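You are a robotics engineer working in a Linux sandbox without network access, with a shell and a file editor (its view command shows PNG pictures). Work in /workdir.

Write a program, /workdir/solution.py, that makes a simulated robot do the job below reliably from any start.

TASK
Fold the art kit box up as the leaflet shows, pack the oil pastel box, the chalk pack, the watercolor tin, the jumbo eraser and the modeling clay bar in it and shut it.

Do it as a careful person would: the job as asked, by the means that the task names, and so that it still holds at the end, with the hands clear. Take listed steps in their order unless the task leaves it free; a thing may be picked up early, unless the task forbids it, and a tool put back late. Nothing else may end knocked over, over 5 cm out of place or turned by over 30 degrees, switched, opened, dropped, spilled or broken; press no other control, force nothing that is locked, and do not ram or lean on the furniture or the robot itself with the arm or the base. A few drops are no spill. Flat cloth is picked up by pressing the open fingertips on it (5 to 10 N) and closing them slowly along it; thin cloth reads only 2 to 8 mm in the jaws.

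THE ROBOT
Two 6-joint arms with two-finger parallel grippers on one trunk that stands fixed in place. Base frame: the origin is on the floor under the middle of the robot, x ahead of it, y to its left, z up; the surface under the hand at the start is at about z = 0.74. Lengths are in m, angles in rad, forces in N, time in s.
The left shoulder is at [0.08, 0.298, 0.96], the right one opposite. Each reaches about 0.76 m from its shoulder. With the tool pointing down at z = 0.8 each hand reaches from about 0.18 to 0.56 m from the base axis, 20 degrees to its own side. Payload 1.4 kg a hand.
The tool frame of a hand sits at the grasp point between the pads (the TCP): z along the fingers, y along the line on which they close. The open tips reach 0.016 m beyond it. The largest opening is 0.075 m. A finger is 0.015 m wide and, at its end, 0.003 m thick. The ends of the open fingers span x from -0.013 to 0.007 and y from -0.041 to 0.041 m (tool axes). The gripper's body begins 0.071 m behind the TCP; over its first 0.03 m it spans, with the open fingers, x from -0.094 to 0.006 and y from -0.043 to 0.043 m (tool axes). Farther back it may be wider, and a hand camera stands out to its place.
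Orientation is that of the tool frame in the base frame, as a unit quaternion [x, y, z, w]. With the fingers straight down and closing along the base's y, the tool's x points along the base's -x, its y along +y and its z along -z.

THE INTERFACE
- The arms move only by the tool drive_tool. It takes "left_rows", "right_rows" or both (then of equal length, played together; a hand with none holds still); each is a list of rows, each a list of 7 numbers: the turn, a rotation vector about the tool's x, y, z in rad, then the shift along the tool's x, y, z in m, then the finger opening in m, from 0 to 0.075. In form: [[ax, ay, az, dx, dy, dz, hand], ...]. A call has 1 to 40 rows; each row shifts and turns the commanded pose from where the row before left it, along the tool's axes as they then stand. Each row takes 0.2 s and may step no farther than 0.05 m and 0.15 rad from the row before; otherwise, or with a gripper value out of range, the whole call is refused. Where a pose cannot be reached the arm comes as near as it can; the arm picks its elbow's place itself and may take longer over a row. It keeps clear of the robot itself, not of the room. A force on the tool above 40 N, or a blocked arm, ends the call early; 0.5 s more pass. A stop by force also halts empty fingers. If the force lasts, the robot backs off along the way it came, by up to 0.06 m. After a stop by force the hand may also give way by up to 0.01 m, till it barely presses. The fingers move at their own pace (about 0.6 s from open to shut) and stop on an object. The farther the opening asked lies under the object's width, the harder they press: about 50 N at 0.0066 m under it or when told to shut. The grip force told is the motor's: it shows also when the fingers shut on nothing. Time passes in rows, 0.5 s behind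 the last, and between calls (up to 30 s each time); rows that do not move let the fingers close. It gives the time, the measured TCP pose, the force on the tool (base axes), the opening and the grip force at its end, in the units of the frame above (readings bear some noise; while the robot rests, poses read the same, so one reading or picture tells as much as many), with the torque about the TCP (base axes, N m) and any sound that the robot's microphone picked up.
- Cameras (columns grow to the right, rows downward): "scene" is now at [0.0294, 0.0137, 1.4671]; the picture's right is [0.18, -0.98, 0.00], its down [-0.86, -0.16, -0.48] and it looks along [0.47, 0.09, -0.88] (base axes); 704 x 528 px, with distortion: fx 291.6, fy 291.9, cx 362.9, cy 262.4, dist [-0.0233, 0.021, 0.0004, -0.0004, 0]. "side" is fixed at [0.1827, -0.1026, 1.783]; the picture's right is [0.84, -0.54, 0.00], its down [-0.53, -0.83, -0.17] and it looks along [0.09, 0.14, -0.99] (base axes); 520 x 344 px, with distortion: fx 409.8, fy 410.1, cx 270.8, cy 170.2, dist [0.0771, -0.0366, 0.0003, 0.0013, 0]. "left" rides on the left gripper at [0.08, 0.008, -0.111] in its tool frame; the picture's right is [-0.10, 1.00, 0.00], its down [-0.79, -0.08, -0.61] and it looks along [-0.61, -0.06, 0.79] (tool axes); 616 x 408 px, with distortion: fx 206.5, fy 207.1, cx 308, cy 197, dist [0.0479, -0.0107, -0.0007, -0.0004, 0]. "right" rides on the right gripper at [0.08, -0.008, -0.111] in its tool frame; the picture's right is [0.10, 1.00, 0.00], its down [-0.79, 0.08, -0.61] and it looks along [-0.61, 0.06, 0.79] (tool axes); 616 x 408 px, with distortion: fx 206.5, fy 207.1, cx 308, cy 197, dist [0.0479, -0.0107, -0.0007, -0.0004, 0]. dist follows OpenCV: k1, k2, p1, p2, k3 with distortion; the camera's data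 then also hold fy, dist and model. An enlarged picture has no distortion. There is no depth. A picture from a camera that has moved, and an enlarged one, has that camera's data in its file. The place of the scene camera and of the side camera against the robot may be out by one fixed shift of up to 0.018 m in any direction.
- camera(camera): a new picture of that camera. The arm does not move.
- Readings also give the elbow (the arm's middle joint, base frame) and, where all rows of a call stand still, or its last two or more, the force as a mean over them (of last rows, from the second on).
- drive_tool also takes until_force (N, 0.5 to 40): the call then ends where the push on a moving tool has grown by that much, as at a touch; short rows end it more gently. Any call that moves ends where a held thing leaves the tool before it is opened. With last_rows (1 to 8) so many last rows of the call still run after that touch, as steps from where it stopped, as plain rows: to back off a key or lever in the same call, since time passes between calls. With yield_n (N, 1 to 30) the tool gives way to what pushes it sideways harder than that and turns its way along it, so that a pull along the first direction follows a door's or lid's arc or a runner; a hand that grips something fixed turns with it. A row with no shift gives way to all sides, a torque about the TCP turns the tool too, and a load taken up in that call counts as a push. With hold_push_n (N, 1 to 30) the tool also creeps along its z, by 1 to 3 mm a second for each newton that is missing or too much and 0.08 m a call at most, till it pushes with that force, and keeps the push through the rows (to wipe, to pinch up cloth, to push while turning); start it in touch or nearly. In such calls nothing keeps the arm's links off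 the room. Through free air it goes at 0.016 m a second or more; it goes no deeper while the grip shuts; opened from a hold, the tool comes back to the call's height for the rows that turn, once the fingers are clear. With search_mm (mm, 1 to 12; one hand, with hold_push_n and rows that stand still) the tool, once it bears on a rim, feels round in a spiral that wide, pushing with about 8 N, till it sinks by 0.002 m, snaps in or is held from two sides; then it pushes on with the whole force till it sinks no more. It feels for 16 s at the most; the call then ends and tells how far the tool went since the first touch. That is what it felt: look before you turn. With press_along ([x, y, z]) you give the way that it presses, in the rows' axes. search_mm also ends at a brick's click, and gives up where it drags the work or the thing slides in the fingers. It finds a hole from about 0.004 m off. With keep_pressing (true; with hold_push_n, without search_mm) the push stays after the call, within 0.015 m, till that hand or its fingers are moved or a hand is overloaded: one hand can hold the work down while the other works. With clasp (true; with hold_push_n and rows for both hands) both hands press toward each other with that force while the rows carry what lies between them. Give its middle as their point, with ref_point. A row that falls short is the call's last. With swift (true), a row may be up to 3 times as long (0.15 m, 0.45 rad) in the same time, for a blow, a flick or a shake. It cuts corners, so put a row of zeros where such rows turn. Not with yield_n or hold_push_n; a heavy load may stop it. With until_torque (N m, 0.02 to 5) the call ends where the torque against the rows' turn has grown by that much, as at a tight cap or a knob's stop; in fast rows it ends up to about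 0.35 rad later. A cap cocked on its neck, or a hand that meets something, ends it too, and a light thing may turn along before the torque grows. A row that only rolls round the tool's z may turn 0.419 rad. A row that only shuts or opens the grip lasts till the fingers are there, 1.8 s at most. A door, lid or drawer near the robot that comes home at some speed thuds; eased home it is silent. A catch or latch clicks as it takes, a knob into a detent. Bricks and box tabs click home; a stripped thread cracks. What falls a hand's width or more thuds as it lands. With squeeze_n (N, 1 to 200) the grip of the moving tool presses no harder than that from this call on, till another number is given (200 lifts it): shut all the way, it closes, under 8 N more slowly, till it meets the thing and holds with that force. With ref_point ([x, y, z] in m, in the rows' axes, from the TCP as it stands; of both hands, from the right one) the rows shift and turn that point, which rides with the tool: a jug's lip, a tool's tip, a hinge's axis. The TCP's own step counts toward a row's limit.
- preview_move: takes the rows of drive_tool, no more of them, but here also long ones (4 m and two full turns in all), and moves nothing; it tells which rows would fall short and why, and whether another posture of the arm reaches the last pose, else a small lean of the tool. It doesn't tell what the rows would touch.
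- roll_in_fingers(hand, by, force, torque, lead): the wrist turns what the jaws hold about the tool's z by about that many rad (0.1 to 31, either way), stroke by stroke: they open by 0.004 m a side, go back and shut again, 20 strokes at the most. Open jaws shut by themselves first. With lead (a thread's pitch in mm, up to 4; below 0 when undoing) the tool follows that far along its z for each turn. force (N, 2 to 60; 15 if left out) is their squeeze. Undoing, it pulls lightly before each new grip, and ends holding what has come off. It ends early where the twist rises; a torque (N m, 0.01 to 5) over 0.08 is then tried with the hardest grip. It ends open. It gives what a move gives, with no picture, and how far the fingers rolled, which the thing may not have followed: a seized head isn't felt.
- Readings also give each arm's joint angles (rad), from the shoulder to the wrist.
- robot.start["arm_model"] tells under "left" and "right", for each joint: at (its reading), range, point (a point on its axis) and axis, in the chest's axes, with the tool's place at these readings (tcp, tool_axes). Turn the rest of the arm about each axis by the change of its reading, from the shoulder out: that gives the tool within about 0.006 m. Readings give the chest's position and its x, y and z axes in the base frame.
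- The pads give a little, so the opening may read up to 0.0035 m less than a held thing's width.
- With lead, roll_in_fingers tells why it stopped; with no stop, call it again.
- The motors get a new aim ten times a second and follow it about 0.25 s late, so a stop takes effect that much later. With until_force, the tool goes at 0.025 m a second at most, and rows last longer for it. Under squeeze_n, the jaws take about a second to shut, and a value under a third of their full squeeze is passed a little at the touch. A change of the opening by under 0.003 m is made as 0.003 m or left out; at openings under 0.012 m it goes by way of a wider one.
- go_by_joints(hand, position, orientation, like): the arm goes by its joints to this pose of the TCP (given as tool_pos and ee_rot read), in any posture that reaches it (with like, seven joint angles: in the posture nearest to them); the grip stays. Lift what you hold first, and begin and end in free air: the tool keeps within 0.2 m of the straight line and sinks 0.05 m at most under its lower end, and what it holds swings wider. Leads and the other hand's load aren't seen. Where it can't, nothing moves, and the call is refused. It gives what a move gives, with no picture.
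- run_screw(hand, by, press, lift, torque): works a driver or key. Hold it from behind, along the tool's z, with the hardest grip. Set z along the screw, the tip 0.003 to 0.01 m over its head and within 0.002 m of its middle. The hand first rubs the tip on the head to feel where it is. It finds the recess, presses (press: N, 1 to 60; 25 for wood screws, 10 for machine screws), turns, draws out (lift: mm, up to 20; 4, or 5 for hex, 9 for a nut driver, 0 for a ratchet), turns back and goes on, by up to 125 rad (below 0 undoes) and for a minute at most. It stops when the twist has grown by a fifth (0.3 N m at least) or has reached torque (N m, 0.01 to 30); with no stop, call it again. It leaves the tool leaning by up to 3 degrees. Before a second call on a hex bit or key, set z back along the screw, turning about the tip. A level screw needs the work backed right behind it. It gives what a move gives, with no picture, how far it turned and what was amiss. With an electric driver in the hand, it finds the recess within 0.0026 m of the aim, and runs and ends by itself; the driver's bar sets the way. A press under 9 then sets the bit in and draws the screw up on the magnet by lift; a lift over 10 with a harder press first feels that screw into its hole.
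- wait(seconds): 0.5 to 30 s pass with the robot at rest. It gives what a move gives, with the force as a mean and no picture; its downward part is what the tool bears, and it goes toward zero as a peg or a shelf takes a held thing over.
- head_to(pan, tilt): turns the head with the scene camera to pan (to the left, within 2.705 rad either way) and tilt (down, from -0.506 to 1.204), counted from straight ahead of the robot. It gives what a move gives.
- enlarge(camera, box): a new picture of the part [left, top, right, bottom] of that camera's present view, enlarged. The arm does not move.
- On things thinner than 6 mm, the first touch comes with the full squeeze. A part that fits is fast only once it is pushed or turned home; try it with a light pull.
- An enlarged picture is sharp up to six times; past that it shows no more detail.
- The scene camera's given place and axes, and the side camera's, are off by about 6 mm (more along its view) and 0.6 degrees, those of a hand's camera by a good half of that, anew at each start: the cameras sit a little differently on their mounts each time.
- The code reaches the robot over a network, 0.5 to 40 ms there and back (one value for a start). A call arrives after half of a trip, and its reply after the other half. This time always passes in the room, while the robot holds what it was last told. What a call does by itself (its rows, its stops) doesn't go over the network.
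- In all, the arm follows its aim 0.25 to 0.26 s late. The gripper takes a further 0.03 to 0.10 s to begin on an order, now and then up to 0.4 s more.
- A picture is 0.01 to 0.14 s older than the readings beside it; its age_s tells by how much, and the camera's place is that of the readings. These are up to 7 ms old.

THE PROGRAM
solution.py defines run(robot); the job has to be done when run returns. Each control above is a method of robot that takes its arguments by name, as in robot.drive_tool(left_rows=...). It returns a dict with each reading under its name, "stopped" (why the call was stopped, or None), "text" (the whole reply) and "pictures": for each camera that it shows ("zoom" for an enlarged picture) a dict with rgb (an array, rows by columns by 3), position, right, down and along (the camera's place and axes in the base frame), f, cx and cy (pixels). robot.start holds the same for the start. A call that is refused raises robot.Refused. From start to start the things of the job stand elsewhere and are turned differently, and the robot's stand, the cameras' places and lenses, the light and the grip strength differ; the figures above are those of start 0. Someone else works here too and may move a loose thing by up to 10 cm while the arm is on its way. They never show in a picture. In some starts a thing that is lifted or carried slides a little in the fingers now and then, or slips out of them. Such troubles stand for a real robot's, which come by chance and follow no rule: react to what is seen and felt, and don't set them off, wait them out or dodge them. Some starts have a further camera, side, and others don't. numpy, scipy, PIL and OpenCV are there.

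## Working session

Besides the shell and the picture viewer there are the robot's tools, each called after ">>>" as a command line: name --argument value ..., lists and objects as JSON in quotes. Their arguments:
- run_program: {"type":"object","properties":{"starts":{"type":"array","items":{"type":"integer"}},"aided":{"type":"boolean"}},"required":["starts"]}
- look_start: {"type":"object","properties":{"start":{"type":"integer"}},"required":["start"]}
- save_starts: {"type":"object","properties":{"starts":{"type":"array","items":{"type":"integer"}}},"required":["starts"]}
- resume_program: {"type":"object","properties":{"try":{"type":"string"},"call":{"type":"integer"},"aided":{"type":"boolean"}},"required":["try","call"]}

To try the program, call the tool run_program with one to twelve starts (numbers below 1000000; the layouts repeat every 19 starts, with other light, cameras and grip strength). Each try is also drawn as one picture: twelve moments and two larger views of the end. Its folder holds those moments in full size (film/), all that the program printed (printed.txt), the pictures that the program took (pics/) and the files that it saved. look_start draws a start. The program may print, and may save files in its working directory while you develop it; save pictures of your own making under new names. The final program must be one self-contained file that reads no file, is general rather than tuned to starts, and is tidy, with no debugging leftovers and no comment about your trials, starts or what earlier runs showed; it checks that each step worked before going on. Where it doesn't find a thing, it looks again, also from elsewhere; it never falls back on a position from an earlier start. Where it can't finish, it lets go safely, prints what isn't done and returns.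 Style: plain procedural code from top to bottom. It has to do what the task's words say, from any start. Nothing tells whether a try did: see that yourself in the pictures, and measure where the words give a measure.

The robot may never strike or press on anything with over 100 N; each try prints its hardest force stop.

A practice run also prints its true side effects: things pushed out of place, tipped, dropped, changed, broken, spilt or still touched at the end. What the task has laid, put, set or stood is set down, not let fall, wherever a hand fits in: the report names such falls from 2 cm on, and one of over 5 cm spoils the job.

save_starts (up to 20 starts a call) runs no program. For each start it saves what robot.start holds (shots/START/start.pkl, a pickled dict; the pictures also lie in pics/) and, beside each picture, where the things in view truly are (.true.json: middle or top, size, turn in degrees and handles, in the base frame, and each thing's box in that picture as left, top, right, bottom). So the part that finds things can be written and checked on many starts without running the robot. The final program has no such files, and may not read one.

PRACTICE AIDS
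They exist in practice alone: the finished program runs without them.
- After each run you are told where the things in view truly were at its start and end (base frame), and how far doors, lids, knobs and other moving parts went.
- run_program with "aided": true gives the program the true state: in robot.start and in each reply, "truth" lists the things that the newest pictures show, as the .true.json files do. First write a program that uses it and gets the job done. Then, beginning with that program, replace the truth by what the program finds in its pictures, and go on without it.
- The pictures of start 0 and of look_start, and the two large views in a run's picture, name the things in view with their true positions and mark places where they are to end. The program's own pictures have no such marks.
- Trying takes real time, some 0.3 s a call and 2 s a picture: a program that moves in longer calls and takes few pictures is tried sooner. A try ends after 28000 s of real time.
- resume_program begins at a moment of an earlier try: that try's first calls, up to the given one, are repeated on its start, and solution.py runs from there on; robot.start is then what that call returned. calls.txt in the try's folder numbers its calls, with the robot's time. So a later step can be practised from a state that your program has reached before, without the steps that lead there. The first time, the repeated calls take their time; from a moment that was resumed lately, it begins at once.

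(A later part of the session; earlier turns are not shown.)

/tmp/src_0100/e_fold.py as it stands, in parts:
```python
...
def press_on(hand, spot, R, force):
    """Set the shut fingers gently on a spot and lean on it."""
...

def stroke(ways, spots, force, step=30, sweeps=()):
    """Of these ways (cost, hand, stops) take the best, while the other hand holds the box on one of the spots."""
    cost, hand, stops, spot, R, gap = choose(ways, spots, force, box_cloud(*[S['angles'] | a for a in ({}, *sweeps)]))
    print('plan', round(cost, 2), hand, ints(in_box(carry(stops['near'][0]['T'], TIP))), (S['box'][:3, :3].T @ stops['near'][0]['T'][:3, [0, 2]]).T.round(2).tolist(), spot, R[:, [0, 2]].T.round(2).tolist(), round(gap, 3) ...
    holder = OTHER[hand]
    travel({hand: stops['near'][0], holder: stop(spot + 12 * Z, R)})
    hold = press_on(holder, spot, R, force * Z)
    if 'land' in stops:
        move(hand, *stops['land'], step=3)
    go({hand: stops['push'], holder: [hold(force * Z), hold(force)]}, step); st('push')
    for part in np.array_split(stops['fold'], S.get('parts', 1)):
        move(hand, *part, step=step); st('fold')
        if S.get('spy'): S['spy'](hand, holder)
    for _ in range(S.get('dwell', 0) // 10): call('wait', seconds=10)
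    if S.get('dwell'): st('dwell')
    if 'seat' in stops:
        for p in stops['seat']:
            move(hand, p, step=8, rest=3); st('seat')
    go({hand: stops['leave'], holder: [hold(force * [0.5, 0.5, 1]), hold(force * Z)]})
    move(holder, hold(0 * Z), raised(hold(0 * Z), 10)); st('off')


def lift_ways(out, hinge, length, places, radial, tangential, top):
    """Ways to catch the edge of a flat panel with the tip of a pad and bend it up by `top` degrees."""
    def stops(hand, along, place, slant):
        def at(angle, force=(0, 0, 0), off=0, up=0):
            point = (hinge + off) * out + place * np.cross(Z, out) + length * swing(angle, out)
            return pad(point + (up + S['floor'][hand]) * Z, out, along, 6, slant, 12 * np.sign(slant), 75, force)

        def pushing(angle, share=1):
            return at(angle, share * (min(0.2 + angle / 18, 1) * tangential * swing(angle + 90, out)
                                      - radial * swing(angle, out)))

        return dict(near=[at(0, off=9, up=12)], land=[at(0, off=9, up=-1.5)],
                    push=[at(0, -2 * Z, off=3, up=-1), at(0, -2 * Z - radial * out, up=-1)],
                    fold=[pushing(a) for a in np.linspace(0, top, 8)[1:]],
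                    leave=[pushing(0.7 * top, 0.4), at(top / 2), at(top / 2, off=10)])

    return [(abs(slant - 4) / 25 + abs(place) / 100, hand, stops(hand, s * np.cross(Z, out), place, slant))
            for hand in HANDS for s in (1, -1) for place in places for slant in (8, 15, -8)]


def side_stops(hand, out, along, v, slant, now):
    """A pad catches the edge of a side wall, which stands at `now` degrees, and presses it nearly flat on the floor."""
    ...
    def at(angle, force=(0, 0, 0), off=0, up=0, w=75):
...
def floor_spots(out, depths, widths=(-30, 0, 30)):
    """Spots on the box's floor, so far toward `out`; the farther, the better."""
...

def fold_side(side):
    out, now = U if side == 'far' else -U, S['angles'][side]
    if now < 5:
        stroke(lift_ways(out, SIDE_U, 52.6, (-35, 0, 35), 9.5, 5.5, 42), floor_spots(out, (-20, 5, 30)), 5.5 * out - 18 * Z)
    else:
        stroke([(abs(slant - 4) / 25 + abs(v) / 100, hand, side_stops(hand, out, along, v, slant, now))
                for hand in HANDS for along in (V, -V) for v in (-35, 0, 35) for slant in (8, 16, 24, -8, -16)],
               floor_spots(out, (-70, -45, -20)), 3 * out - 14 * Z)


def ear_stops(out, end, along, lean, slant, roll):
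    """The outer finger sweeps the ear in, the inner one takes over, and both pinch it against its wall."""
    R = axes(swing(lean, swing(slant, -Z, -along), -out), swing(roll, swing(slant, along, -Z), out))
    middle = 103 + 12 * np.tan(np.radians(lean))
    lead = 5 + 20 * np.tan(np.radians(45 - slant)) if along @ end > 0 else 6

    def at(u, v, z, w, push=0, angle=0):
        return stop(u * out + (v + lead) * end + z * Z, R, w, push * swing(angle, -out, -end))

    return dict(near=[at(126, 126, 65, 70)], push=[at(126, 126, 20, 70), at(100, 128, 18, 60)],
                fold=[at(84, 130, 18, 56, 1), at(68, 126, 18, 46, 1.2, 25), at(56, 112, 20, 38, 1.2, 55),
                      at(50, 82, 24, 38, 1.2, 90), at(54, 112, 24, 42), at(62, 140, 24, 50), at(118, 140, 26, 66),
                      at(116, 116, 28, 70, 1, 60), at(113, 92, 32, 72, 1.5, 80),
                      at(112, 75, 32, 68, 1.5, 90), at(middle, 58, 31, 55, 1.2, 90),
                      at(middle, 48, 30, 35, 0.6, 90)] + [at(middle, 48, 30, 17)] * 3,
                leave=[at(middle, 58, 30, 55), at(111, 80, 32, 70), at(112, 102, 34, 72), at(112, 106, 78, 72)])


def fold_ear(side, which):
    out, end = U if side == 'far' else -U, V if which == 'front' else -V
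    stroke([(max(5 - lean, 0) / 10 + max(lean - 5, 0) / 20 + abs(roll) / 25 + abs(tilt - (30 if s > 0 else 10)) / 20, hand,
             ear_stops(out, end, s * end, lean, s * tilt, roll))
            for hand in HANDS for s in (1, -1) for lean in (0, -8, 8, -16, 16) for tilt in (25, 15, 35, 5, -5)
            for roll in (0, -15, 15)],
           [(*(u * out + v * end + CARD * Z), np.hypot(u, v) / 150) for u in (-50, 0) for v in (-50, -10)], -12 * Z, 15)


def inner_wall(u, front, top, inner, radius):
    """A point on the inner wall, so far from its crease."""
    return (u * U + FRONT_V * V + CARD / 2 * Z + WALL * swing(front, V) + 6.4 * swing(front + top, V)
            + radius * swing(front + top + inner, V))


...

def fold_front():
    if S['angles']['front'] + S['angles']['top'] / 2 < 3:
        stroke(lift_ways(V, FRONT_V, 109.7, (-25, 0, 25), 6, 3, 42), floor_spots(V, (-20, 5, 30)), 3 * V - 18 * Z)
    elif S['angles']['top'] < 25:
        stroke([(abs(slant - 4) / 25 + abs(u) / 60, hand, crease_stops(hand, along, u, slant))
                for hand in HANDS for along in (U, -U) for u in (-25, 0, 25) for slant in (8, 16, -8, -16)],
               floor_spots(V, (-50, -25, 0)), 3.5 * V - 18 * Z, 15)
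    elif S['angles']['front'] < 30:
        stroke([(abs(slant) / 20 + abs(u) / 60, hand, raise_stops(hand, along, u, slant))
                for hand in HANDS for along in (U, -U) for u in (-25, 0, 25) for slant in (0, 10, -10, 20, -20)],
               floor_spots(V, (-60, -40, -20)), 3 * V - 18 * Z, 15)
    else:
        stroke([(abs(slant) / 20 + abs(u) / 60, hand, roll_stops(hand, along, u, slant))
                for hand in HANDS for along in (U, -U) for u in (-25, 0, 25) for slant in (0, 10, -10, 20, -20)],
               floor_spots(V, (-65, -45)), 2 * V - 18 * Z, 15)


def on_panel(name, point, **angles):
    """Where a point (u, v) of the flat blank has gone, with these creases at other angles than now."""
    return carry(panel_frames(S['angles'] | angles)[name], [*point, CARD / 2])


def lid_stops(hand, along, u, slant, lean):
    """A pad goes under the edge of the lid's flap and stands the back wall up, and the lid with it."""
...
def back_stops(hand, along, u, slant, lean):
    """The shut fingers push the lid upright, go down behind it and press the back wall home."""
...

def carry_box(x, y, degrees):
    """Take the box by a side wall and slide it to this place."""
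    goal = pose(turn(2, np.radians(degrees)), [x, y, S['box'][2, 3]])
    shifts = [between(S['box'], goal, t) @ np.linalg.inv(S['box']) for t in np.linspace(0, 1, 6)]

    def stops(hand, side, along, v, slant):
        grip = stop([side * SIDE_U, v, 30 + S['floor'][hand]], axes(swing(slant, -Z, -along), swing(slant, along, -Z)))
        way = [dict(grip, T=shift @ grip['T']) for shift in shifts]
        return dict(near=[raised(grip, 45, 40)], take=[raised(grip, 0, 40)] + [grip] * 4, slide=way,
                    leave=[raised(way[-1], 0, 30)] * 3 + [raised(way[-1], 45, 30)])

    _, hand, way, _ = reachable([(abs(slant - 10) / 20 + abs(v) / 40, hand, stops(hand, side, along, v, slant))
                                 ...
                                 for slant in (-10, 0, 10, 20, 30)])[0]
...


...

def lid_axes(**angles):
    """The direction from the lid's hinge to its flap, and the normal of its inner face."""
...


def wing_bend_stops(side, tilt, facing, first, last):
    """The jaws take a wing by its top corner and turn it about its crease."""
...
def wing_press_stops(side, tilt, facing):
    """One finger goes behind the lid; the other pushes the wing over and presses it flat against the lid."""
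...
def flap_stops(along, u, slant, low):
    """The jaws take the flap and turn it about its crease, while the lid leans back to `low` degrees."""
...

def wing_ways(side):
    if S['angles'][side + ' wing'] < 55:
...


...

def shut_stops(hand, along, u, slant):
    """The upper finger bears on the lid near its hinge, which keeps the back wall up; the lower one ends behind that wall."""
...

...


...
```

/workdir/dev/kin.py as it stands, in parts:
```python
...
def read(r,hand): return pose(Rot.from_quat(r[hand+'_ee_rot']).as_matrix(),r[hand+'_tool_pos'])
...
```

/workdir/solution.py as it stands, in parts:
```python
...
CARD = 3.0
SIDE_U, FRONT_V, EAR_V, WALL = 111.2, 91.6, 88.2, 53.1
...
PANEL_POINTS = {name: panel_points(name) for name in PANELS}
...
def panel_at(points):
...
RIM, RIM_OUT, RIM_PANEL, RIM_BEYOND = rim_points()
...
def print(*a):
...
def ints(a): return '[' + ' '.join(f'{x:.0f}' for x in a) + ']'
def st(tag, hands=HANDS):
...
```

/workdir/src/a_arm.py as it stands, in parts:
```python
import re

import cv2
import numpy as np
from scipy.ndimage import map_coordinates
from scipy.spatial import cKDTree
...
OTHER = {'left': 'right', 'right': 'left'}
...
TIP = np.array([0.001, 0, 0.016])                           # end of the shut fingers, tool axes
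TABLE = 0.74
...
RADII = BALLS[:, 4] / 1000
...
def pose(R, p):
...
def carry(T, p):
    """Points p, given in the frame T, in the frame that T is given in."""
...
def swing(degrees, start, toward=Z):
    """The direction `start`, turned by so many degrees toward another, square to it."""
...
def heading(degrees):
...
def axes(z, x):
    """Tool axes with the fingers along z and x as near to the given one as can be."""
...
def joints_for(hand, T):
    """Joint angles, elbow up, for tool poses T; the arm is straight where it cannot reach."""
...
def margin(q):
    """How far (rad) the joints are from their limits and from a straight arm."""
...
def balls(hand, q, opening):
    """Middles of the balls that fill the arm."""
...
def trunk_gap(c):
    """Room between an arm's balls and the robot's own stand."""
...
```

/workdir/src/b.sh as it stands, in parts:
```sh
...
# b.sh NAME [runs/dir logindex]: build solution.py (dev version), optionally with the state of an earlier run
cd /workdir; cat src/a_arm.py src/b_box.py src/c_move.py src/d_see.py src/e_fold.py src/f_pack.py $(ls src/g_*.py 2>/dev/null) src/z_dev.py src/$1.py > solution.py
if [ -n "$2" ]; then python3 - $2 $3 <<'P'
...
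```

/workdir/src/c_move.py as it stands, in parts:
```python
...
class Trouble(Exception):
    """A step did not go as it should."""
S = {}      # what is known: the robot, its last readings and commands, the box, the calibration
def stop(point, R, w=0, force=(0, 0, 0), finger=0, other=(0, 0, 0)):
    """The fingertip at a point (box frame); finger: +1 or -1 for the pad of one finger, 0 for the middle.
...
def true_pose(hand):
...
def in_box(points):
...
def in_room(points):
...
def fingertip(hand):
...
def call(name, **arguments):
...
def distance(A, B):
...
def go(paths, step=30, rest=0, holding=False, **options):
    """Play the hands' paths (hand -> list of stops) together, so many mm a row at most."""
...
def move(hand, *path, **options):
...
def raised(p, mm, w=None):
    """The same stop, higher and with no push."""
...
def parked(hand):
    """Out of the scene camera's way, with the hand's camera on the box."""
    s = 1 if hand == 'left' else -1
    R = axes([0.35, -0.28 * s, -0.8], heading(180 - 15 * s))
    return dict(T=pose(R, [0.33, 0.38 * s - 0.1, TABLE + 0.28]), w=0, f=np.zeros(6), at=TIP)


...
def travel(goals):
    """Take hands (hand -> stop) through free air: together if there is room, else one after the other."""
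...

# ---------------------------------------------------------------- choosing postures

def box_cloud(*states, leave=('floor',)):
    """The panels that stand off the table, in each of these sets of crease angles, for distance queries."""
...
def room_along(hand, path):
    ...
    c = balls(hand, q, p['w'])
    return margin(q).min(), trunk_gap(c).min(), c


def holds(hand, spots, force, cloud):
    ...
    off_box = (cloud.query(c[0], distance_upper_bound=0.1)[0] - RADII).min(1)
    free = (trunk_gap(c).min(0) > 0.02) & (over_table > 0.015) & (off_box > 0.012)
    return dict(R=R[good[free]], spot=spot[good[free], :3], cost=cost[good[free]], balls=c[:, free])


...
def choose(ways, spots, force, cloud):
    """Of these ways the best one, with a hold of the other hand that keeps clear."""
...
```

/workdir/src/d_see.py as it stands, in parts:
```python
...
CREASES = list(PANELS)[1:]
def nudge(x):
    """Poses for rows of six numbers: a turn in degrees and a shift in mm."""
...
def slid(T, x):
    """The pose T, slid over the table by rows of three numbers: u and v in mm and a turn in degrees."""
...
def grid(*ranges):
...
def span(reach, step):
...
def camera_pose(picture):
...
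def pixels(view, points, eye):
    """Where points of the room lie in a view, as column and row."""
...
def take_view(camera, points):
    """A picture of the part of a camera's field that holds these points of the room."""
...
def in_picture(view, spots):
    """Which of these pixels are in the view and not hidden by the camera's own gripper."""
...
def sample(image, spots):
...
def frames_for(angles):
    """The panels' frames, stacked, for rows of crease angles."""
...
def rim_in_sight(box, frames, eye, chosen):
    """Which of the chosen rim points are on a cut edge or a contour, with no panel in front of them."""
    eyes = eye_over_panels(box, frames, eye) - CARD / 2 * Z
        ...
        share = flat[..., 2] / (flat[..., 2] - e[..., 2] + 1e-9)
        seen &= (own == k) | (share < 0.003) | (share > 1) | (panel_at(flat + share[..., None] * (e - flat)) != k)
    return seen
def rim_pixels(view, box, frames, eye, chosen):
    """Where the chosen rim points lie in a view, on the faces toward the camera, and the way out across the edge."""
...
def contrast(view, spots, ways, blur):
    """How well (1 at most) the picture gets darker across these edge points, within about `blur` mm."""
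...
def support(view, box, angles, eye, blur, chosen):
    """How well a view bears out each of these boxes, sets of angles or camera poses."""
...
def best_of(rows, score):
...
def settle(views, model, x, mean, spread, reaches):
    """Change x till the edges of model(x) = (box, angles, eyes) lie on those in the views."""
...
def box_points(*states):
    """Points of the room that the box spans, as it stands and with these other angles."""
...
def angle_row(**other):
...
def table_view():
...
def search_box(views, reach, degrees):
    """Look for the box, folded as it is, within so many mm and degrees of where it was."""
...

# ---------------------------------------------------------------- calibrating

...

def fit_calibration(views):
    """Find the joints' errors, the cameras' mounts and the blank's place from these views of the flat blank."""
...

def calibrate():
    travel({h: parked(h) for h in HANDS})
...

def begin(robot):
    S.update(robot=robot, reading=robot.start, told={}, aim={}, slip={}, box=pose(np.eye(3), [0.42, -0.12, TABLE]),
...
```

View /tmp/m.png

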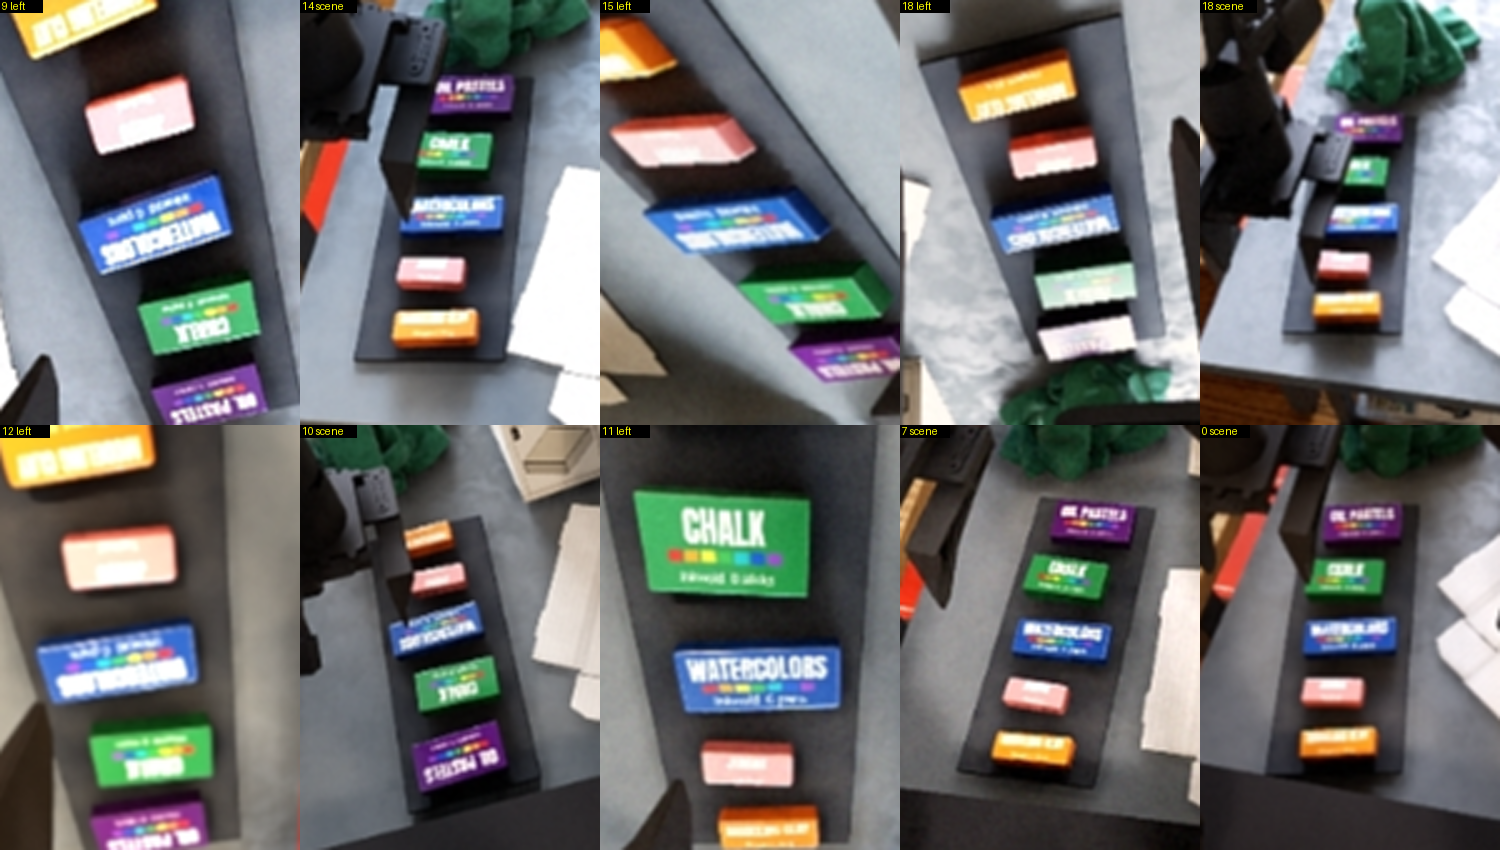

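```bash
cd /workdir; mkdir -p bak; cp -r src bak/src_0130; python3 - <<'E'
import re
def sub(f,a,b,n=1):
    s=open(f).read(); assert s.count(a)>=1,(f,a); open(f,'w').write(s.replace(a,b) if n==0 else s.replace(a,b,n))
c='src/c_move.py'
sub(c,"""    R = axes([0.35, -0.28 * s, -0.8], heading(180 - 15 * s))
    return dict(T=pose(R, [0.33, 0.38 * s - 0.1, TABLE + 0.28]), w=0, f=np.zeros(6), at=TIP)""",
"""    R = axes([0.3, -0.22 * s, -0.8], heading(180 - 30 * s))
    return dict(T=pose(R, [0.33, 0.4 * s - 0.1, TABLE + 0.28]), w=0, f=np.zeros(6), at=TIP)""")
sub(c,'''# ---------------------------------------------------------------- choosing postures
''','''def let_go():
    """Take the push off each hand that is down, open it a little and draw it back."""
    for hand in HANDS:
        loose = raised(S['aim'][hand], 0, max(1000 * S['aim'][hand]['w'], S['reading'][hand + '_gripper_width'] * 1000 + 8))
        loose['w'] = min(loose['w'], 0.075)
        if distance(loose['T'], parked(hand)['T'])[0] > 0.03:
            for away in (raised(dict(loose, T=loose['T'] @ pose(np.eye(3), -0.045 * Z)), 10), raised(loose, 30)):
                with suppress(Trouble):
                    move(hand, loose, loose, away, step=15, squeeze_n=200)
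                    break


# ---------------------------------------------------------------- choosing postures

def leaflet_gap(points):
    """How far these points lie in front of the leaflet, which leans back from its foot, or beside it."""
    x, y, z = np.moveaxis(carry(np.linalg.inv(S['leaflet']), points), -1, 0)
    return np.maximum(0.4 * z - x, np.abs(y) - S['leaflet width'] / 2)


def room_around(c):
    """Room between an arm's balls and the stand or the leaflet."""
    return np.minimum(trunk_gap(c), (leaflet_gap(c) - RADII).min(-1) + 0.01)

''')
sub(c,"    return margin(q).min(), trunk_gap(c).min(), c","    return margin(q).min(), min(room_around(c[0]).min(), trunk_gap(c[1]).min()), c")
sub(c,"free = (trunk_gap(c).min(0) > 0.02) &","free = (np.minimum(room_around(c[0]), trunk_gap(c[1])) > 0.02) &")
sub('src/a_arm.py',"import re\n","import re\nfrom contextlib import suppress\n")
sub('src/a_arm.py',"import map_coordinates","import label, map_coordinates, median_filter")

d='src/d_see.py'
sub(d,'''with no panel in front of them."""''','''with no panel before or behind them."""''')
sub(d,"seen &= (own == k) | (share < 0.003) | (share > 1) |","seen &= (own == k) | (beyond == k) | (np.abs(share) < 0.003) | (share > 1) |")
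s=open(d).read(); i=s.index('# ---------------------------------------------------------------- calibrating')
s=s[:i]+'''def search_angles(views):
    """Try the creases through their ranges, a few at a time, with a liking for the angles that are expected."""
    sweep, front, lid = np.arange(0, 121, 4.), grid(np.arange(0, 101, 6.), np.arange(0, 100, 10.)), grid(np.arange(0, 100, 6.), np.arange(0, 196, 3.))
    front = np.c_[front, np.interp(front[:, 1], [60, 80], [3, 97])]
    lid = (lid @ [[1, -1], [0, 1]])[np.abs(lid[:, 1] - lid[:, 0] - 47) < 54]
    groups = [(('front', 'top', 'inner'), front), (('back', 'lid'), lid)]
    groups += [((name,), sweep[:, None]) for name in CREASES if name not in ('front', 'top', 'inner', 'back', 'lid')]
    for names, values in groups:
        now, columns = angle_row(), [CREASES.index(name) for name in names]
        rows = np.tile(now, (len(values) + 1, 1))
        rows[1:, columns] = values
        moving = np.abs(frames_for(now + np.isin(CREASES, names)) - frames_for(now)).max((1, 2)) > 1e-6
        every = 1 + 2 * (len(rows) > 500)
        best = best_of(rows, lambda rows: -np.abs(rows - now).sum(1) / 15 + every * sum(
            support(v, S['box'], rows, v['eye'], 2.5 * len(names[:2]), np.flatnonzero(moving[RIM_PANEL])[::every]) for v in views))
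        S['angles'] = S['angles'] | dict(zip(CREASES, best))


def refine_box(views):
    """Fit the box's place and angles closely; gives the share of its outline that the views bear out."""
    def model(x):
        return slid(S['box'], x), x[:, 3:17], [view['eye'] @ nudge(x[:, 17 + 6 * k:23 + 6 * k]) for k, view in enumerate(views)]

    mean = np.r_[0, 0, 0, angle_row(), np.zeros(6 * len(views))]
    x = settle(views, model, mean, mean, np.r_[10, 10, 3, [4] * len(CREASES), ([0.1] * 3 + [0.5] * 3) * len(views)], (7, 5, 3.5, 2.5))
    box, angles, eyes = model(x[None])
    S['box'], S['angles'] = box[0], S['angles'] | dict(zip(CREASES, angles[0]))
    found, frames = [], frames_for(angles[0])
    for view, eye in zip(views, eyes):
        spots, ways = rim_pixels(view, box[0], frames, eye[0], np.flatnonzero(rim_in_sight(box[0], frames, eye[0], np.arange(len(RIM)))))
        found += list(contrast(view, spots, ways, 2)[in_picture(view, spots)] > 0.3)
    return np.sum(found) / max(len(found), 100)


def look(**expected):
    """From the parked hands and the head, see where the box is and how far its creases are folded."""
    points = box_points(expected)
    S['angles'] = S['angles'] | expected
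    travel({h: parked(h) for h in HANDS})
    views = [take_view(camera, np.r_[points - 0.02, points + 0.02]) for camera in ('scene', *HANDS)]
    before = S['box'], S['angles']
    for reach, degrees in ((24, 8), (144, 44)):
        S['box'], S['angles'] = before
        search_box(views, reach, degrees)
        search_angles(views)
        S['match'] = refine_box(views)
        if S['match'] > 0.55:
            return
        views[0] = table_view()
    S['box'], S['angles'] = before
    raise Trouble('the box is not to be seen')


def find_leaflet(view):
    """The leaflet's foot is the straight line beyond the blank that is bright behind and dark in front."""
    def steps(rows, ys):
        foot = carry(slid(S['box'], rows)[:, None], grid([0], ys, [0.005]))
        spots = pixels(view, foot, view['eye'])
        return contrast(view, spots, np.array([0, 1]), 6) * in_picture(view, spots) * (panel_at(in_box(foot + 0.008 * U)) < 0)

    turned = np.degrees(np.arctan2(S['box'][1, 0], S['box'][0, 0]))
    rows = grid(np.arange(130, 400, 3.), [0], span(40, 2))
    rows = np.c_[heading(rows[:, 2:] - turned)[:, :2] * rows[:, :1], rows[:, 2] - turned]
    row = best_of(rows, lambda rows: steps(rows, span(0.25, 0.01)).sum(1))
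    ys = span(0.5, 0.01)
    runs = label(median_filter(steps(row[None], ys)[0], 9) > 0.3)[0]
    ys = ys[runs == np.bincount(runs, runs > 0).argmax()]
    S['leaflet'], S['leaflet width'] = slid(S['box'], row) @ pose(np.eye(3), ys.mean() * V), np.ptp(ys) + 0.02


# ---------------------------------------------------------------- calibrating

def view_stops(hand, tips, points, count):
    """Unlike postures, with the fingertips at one of these places, from which a hand's camera sees the points."""
    tilts = [-Z] + [swing(t, -Z, heading(a)) for t in (18, 36) for a in range(0, 360, 45)]
    R = np.array([axes(z, heading(a)) for z in tilts for a in range(0, 360, 30)])
    T = pose(R, tips[:, None] - R @ TIP).reshape(-1, 4, 4)
    q = joints_for(hand, T)
    c = balls(hand, q, 0)
    rays = carry(np.linalg.inv(T @ S['mount'][hand])[:, None], points)
    x, y = np.moveaxis(rays[..., :2] / np.maximum(rays[..., 2:], 0.01), -1, 0)
    sight = ((np.abs(x) < 1.4) & (y > -0.9) & (np.abs(x) > 0.2 + y) & (y < 0.4)).mean(1)
    sight *= (margin(q) > 0.12) & (room_around(c) > 0.045) & (c[..., 2] - RADII > TABLE + 0.07).all(1)
    good = sight >= min(0.45, sight.max())
    T, q = T[good], q[good] * [3, 3, 2, 2, 2, 1]
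    apart, chosen = cdist(q, q), [sight[good].argmax()]
    while len(chosen) < count:
        chosen.append(apart[chosen].min(0).argmax())
    return [dict(parked(hand), T=T[k]) for k in sorted(chosen, key=lambda k: q[k, 5])]


'''+s[s.index('def fit_calibration'):s.index('def calibrate')]+'''def card_colour(view):
    spots = pixels(view, in_room(PANEL_POINTS['floor']), view['eye'])
    colour = np.percentile([sample(channel, spots[in_picture(view, spots)]) for channel in view['rgb'].transpose(2, 0, 1)], 70, axis=1)
    return colour / colour.mean()


def calibrate():
    """Find the flat blank and the leaflet, and learn from the blank how the arms and cameras truly stand."""
    travel({h: parked(h) for h in HANDS})
    call('head_to', pan=-0.15, tilt=1.12)
    S['mount']['scene'] = camera_pose(call('camera', camera='scene')['pictures']['scene'])
    for _ in range(3):
        table = table_view()
        search_box([table], 240, 60)
        find_leaflet(table)
        views = [take_view(camera, box_points()) for camera in ('scene', *HANDS)]
        S['white'] = {view['camera']: card_colour(view) for view in views}
        for hand in HANDS:
            for p in view_stops(hand, in_room(grid([-100, 0, 90], [-220, -110, 0, 110], [90, 150])), box_points()[RIM_BEYOND < 0][::8], 9):
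                travel({hand: p})
                views.append(take_view(hand, box_points()))
            travel({hand: parked(hand)})
        before = S['box']
        search_box([table_view()], 144, 44)
        if np.all(np.array(distance(before, S['box'])) < [0.007, 0.04]):
            break
    S['dev'] = fit_calibration(views)[0]
    for h in HANDS:
        S['aim'][h]['T'] = true_pose(h)


'''+s[s.index('def begin'):]
open(d,'w').write(s)

e='src/e_fold.py'
s=open(e).read()
def cut(s,a,b,new): i=s.index(a); j=s.index(b,i); return s[:i]+new+s[j:]
s=cut(s,'def stroke(','def lift_ways','''def plan_stroke(after, ways, spots, force, step=30, sweeps=()):
    """Of these ways (cost, hand, stops) take the best, while the other hand holds the box on one of the spots.
    `after` holds the angles that the creases should keep."""
    cost, hand, stops, spot, R, gap = choose(ways, spots, force, box_cloud(*[S['angles'] | a for a in ({}, *sweeps)]))
    return dict(cost=cost, hand=hand, stops=stops, spot=spot, R=R, force=force, step=step, after=after)


def make_stroke(hand, stops, spot, R, force, step, **_):
    holder = OTHER[hand]
    print('plan', round(_['cost'], 2), hand, ints(in_box(carry(stops['near'][0]['T'], TIP))), (S['box'][:3, :3].T @ stops['near'][0]['T'][:3, [0, 2]]).T.round(2).tolist(), spot, R[:, [0, 2]].T.round(2).tolist())
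    travel({hand: stops['near'][0], holder: stop(spot + 12 * Z, R)})
    hold = press_on(holder, spot, R, force * Z)
    if 'land' in stops:
        move(hand, *stops['land'], step=3)
    if 'feel' in stops:
        move(hand, *stops['feel'], rest=1); st('feel', [hand])
        off = np.clip(fingertip(hand)[2] - S['floor'][hand], -8, 8)
        S['floor'][hand] += off / 2
        stops = {stage: [dict(p, T=raised(p, off)['T']) for p in path] for stage, path in stops.items()}
    go({hand: stops['push'], holder: [hold(force * Z), hold(force)]}, step); st('push')
    move(hand, *stops['fold'], step=step); st('fold')
    if 'seat' in stops:
        for p in stops['seat']:
            move(hand, p, step=8, rest=3); st('seat')
    go({hand: stops['leave'], holder: [hold(force * [0.5, 0.5, 1]), hold(force * Z)]})
    move(holder, hold(0 * Z), raised(hold(0 * Z), 10)); st('off')


''')
s=s.replace("return dict(near=[at(0, off=9, up=12)], land=[at(0, off=9, up=-1.5)],","return dict(near=[at(0, off=9, up=12)], land=[at(0, off=9, up=-1.5)], feel=[at(0, -5 * Z, off=9)],")
s=cut(s,'def fold_side(','def ear_stops','''def plan_side(side):
    out, now = U if side == 'far' else -U, S['angles'][side]
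    if now < 6:
        return plan_stroke({side: 14}, lift_ways(out, SIDE_U, 52.6, (-35, 0, 35), 9.5, 5.5, 42),
                           floor_spots(out, (-20, 5, 30)), 5.5 * out - 18 * Z)
    ways = [(abs(slant - 4) / 25 + abs(v) / 100, hand, side_stops(hand, out, along, v, slant, now))
            for hand in HANDS for along in (V, -V) for v in (-35, 0, 35) for slant in (8, 16, 24, -8, -16)]
    return plan_stroke({side: 86}, ways, floor_spots(out, (-70, -45, -20)), 3 * out - 14 * Z)


''')
s=cut(s,'def fold_ear(','def inner_wall','''def plan_ear(ear):
    out, end = U if 'far' in ear else -U, V if 'front' in ear else -V
    ways = [(max(5 - lean, 0) / 10 + max(lean - 5, 0) / 20 + abs(roll) / 25 + abs(tilt - (30 if s > 0 else 10)) / 20, hand,
             ear_stops(out, end, s * end, lean, s * tilt, roll))
            for hand in HANDS for s in (1, -1) for lean in (0, -8, 8, -16, 16) for tilt in (25, 15, 35, 5, -5)
            for roll in (0, -15, 15)]
    spots = [(*(u * out + v * end + CARD * Z), np.hypot(u, v) / 150) for u in (-50, 0) for v in (-50, -10)]
    return plan_stroke({ear: 83}, ways, spots, -12 * Z, 15)


''')
s=cut(s,'def fold_front(','def on_panel','''def plan_front(_):
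    def ways(stops, slants):
        return [(abs(slant) / 20 + abs(u) / 60, hand, stops(hand, along, u, slant))
                for hand in HANDS for along in (U, -U) for u in (-25, 0, 25) for slant in slants]

    front, top = S['angles']['front'], S['angles']['top']
    if front + top / 2 < 4:
        return plan_stroke(dict(front=10, top=4, inner=3), lift_ways(V, FRONT_V, 109.7, (-25, 0, 25), 6, 3, 42),
                           floor_spots(V, (-20, 5, 30)), 3 * V - 18 * Z)
    if top < 25:
        return plan_stroke(dict(front=10, top=50, inner=3), ways(crease_stops, (8, 16, -9, -17)),
                           floor_spots(V, (-50, -25, 0)), 3.5 * V - 18 * Z, 15)
    if front < 30:
        return plan_stroke(dict(front=43, top=55, inner=3), ways(raise_stops, (0, 10, -10, 20, -20)),
                           floor_spots(V, (-60, -40, -20)), 3 * V - 18 * Z, 15)
    return plan_stroke(dict(front=90, top=82, inner=97), ways(roll_stops, (0, 10, -10, 20, -20)),
                       floor_spots(V, (-65, -45)), 2 * V - 18 * Z, 15)


''')
s=cut(s,'def carry_box(','def lid_axes','''def plan_back(_):
    spots, back, lid = floor_spots(-V, (-55, -35, -10, 20)), S['angles']['back'], S['angles']['lid']
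    if on_panel('flap', (0, -361.7))[2] < 18:
        return plan_stroke(dict(back=4, lid=5), lift_ways(-V, FRONT_V, 270, (-40, 0, 40), 4, 1.3, 36), spots, -2 * V - 16 * Z)
    if back + lid < 38:
        ways = [(abs(slant) / 20 + abs(u) / 100 + (50 - lean) / 20, hand, lid_stops(hand, along, u, slant, lean))
                for hand in HANDS for along in (U, -U) for u in (-40, 0, 40) for slant in (0, 12, -12, 24, -24)
                for lean in (50, 40, 30)]
        return plan_stroke(dict(back=26, lid=27), ways, spots, -1.5 * V - 16 * Z, sweeps=[dict(back=91, lid=a) for a in (0, 16)])
    ways = [(abs(slant) / 20 + abs(u) / 60 + abs(45 - lean) / 10, hand, back_stops(hand, along, u, slant, lean))
            for hand in HANDS for along in (U, -U) for u in (-30, 0, 30) for slant in (0, 12, -12, 24, -24)
            for lean in (45, 38)]
    return plan_stroke(dict(back=42, lid=27), ways, spots, -3 * V - 20 * Z, sweeps=[dict(back=91, lid=a) for a in (0, 22)])


''')
s=cut(s,'def wing_ways(','def shut_stops','''def plan_wing(wing):
    side, spots = wing.split()[0], floor_spots(-V, (-10, 20, 50), (-50, 0, 50))
    if S['angles'][wing] < 55:
        ways = [(first / 60 + (130 - last) / 20, hand, wing_bend_stops(side, tilt, facing, first, last))
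                for hand in HANDS for tilt, facing in ((0, -1), (15, -1), (30, -1), (45, 1), (60, 1))
                for first in (0, 20, 40) for last in (130, 120)]
        return plan_stroke({wing: 70}, ways, spots, -20 * Z, 20)
    ways = [(0, hand, wing_press_stops(side, tilt, facing))
            for hand in HANDS for tilt, facing in ((0, -1), (15, -1), (30, -1), (35, 1), (45, 1), (60, 1))]
    return plan_stroke({wing: 100}, ways, spots, (2 if side == 'far' else -2) * U - 20 * Z, 20)


def plan_flap(_):
    ways = [(abs(slant) / 20 + abs(u) / 50 + (50 - low) / 40, hand, flap_stops(along, u, slant, low))
            for hand in HANDS for along in (U, -U) for u in (-40, 0, 40) for slant in (0, 15, -15) for low in (50, 35, 20)]
    return plan_stroke(dict(flap=62), ways, floor_spots(-V, (-50, -20, 10), (-50, 0, 50)), -12 * Z, 20)


''')
open(e,'w').write(s)
E
grep -n "low" src/e_fold.py | head; grep -n "flap" runs/081_start9/out.txt | head -20; grep -n "def main" -A25 runs/081_start9/solution.py; grep -n "def flap_ways" -A5 runs/081_start9/solution.py; cat runs/081_start9/out.txt | cut -c1-200
```

```text
143:    """A pad on the edge of the inner wall buckles the crease at the top of the front wall, which stays low."""
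176:    low = max(WALL * np.sin(np.radians(first)) - 15.5, 3)
177:    return dict(near=[at(outside, 45)], push=[at(outside, low), at(outside - 15, low, -V)],
310:def flap_stops(along, u, slant, low):
311:    """The jaws take the flap and turn it about its crease, while the lid leans back to `low` degrees."""
315:        give = max(back + lid - low, 0) * np.clip((flap - now) / 55, 0, 1) / 2
339:    ways = [(abs(slant) / 20 + abs(u) / 50 + (50 - low) / 40, hand, flap_stops(along, u, slant, low))
340:            for hand in HANDS for along in (U, -U) for u in (-40, 0, 40) for slant in (0, 15, -15) for low in (50, 35, 20)]
345:    """The upper finger bears on the lid near its hinge, which keeps the back wall up; the lower one ends behind that wall."""
2:6 push |l [-60 -32 24] e[-0 -4 3] F[0 0 -10] w0 |r [-1 -279 146] e[-1 0 -2] F[0 -0 2] w60 |box [0 0 1] -30 0 far=90 near=89 far_front=90 near_front=90 far_back=82 near_back=83 front=90 top=82 inner=97 back=15 lid=25 far_wing=100 near_wing=100 flap=38
3:7 fold |l [-60 -31 24] e[0 -3 3] F[0 0 -10] w0 |r [7 -284 84] e[7 7 4] F[-1 -4 -5] w2 |box [1 3 1] -29 0 back=0 lid=23 flap=114
4:9 off |l [-60 -31 32] e[-0 -3 1] F[0 0 -0] w0 |r [-2 -287 177] e[-2 1 -0] F[0 -0 2] w50 |box [-1 1 1] -30 0 back=7 lid=24 flap=62
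12:21 tuck |l [-22 79 121] e[-2 -2 -4] F[-0 -0 -1] w0 |r [19 -57 75] e[-1 3 -1] F[1 0 -1] w52 |box [0 1 1] -29 0 flap=64
13:23 tuck |l [-22 74 117] e[-2 -3 -3] F[0 -4 -2] w0 |r [19 -56 75] e[-1 4 -1] F[1 2 -1] w52 |box [0 1 1] -29 0 flap=82
14:25 tuck |l [-26 56 113] e[-6 -13 1] F[0 -6 0] w0 |r [20 -52 78] e[0 7 3] F[1 5 -2] w52 |box [-0 2 1] -28 0 lid=59 flap=126
15:27 tuck |l [-28 53 92] e[-8 -21 6] F[0 -4 1] w0 |r [20 -48 75] e[0 8 6] F[1 6 -5] w52 |box [-1 4 1] -27 0 lid=64 flap=139
16:29 tuck |l [-30 54 70] e[-10 -23 13] F[1 -4 1] w0 |r [21 -44 71] e[1 9 8] F[0 6 -7] w52 |box [-1 6 1] -26 0 lid=70 flap=141
17:31 off |l [-20 64 114] e[-0 -1 -1] F[-0 0 1] w0 |r [23 -46 57] e[3 6 2] F[-0 -1 -8] w52 |box [-1 5 1] -26 0 back=88 lid=93 flap=87
18:32 press |l [-28 68 49] e[-8 3 -7] F[0 -0 -10] w0 |r [23 -46 56] e[3 5 0] F[-0 -1 -7] w52 |box [-1 5 1] -26 0 lid=94 flap=85
21:box 0.400 -0.094 -26 far=89 near=89 far_front=90 near_front=90 far_back=90 near_back=90 front=90 top=82 inner=97 back=88 lid=94 far_wing=100 near_wing=100 flap=85
1054:def main():
1055-    known(far=90, near=90, near_front=90, near_back=85, far_front=90, far_back=85, front=90, top=82, inner=98, back=15, lid=25, far_wing=100, near_wing=100, flap=38)
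1056-    stroke(flap_ways(), [(30, -15, 24, 0.2), (-60, -28, 21, 0.2)], -9 * Z, 20)
1057-    peek(True, flap=57)
1058-    shut(); peek(True)
852:def flap_ways():
853-    return [(abs(slant) / 20 + abs(u) / 50 - low / 40, hand, flap_stops(along, u, slant, low))
854-            for hand in HANDS for along in (U, -U) for u in (-40, 0, 40) for slant in (0, 15, -15) for low in (50, 35, 20)]
855-
856-
857-def fold_wing(side):
plan 0.02 right [0 -289 197] [[-1.0, 0.0, 0.0], [-0.0, 0.21, -0.98]] [-60. -28.  21.] [[0.1, 0.92, -0.38], [-0.2, -0.35, -0.91]] 0.032
6 push |l [-60 -32 24] e[-0 -4 3] F[0 0 -10] w0 |r [-1 -279 146] e[-1 0 -2] F[0 -0 2] w60 |box [0 0 1] -30 0 far=90 near=89 far_front=90 near_front=90 far_back=82 near_back=83 front=90 top=82 inner=97
7 fold |l [-60 -31 24] e[0 -3 3] F[0 0 -10] w0 |r [7 -284 84] e[7 7 4] F[-1 -4 -5] w2 |box [1 3 1] -29 0 back=0 lid=23 flap=114
9 off |l [-60 -31 32] e[-0 -3 1] F[0 0 -0] w0 |r [-2 -287 177] e[-2 1 -0] F[0 -0 2] w50 |box [-1 1 1] -30 0 back=7 lid=24 flap=62
12 set |box [-1 1 1] -30 0 
plan [13 -230 155] [[-0.91, 0.0, 0.41], [-0.29, 0.71, -0.65]]
plan [-20 81 125] [[-0.98, -0.0, -0.21], [0.14, -0.74, -0.65]]
16 push |l [-25 91 31] e[-5 -4 -4] F[0 -0 1] w0 |r [16 -293 85] e[-4 2 0] F[1 -1 1] w52 |box [0 0 1] -30 0 far=89
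17 lid |l [-25 90 31] e[-5 -5 -4] F[0 -0 1] w0 |r [19 -113 87] e[-1 4 4] F[0 -1 -0] w52 |box [0 0 1] -30 0 far_back=87 near_back=87 back=56 lid=45
18 lid |l [-25 90 31] e[-5 -5 -4] F[0 -0 1] w0 |r [18 -59 74] e[-2 1 -2] F[0 0 -3] w52 |box [0 0 1] -30 0 far_back=90 near_back=90 back=90 lid=63
20 over |l [-19 89 137] e[1 -0 -2] F[1 -0 -0] w0 |r [18 -58 74] e[-2 2 -2] F[0 0 -3] w52 |box [0 0 1] -29 0 
21 tuck |l [-22 79 121] e[-2 -2 -4] F[-0 -0 -1] w0 |r [19 -57 75] e[-1 3 -1] F[1 0 -1] w52 |box [0 1 1] -29 0 flap=64
23 tuck |l [-22 74 117] e[-2 -3 -3] F[0 -4 -2] w0 |r [19 -56 75] e[-1 4 -1] F[1 2 -1] w52 |box [0 1 1] -29 0 flap=82
25 tuck |l [-26 56 113] e[-6 -13 1] F[0 -6 0] w0 |r [20 -52 78] e[0 7 3] F[1 5 -2] w52 |box [-0 2 1] -28 0 lid=59 flap=126
27 tuck |l [-28 53 92] e[-8 -21 6] F[0 -4 1] w0 |r [20 -48 75] e[0 8 6] F[1 6 -5] w52 |box [-1 4 1] -27 0 lid=64 flap=139
29 tuck |l [-30 54 70] e[-10 -23 13] F[1 -4 1] w0 |r [21 -44 71] e[1 9 8] F[0 6 -7] w52 |box [-1 6 1] -26 0 lid=70 flap=141
31 off |l [-20 64 114] e[-0 -1 -1] F[-0 0 1] w0 |r [23 -46 57] e[3 6 2] F[-0 -1 -8] w52 |box [-1 5 1] -26 0 back=88 lid=93 flap=87
32 press |l [-28 68 49] e[-8 3 -7] F[0 -0 -10] w0 |r [23 -46 56] e[3 5 0] F[-0 -1 -7] w52 |box [-1 5 1] -26 0 lid=94 flap=85
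33 leave |l [-21 67 117] e[-1 2 -3] F[0 -0 1] w0 |r [17 -50 106] e[-3 1 0] F[1 -1 1] w52 |box [-1 5 1] -26 0 
36 set |box [-1 5 1] -26 0 
box 0.400 -0.094 -26 far=89 near=89 far_front=90 near_front=90 far_back=90 near_back=90 front=90 top=82 inner=97 back=88 lid=94 far_wing=100 near_wing=100 flap=85
```

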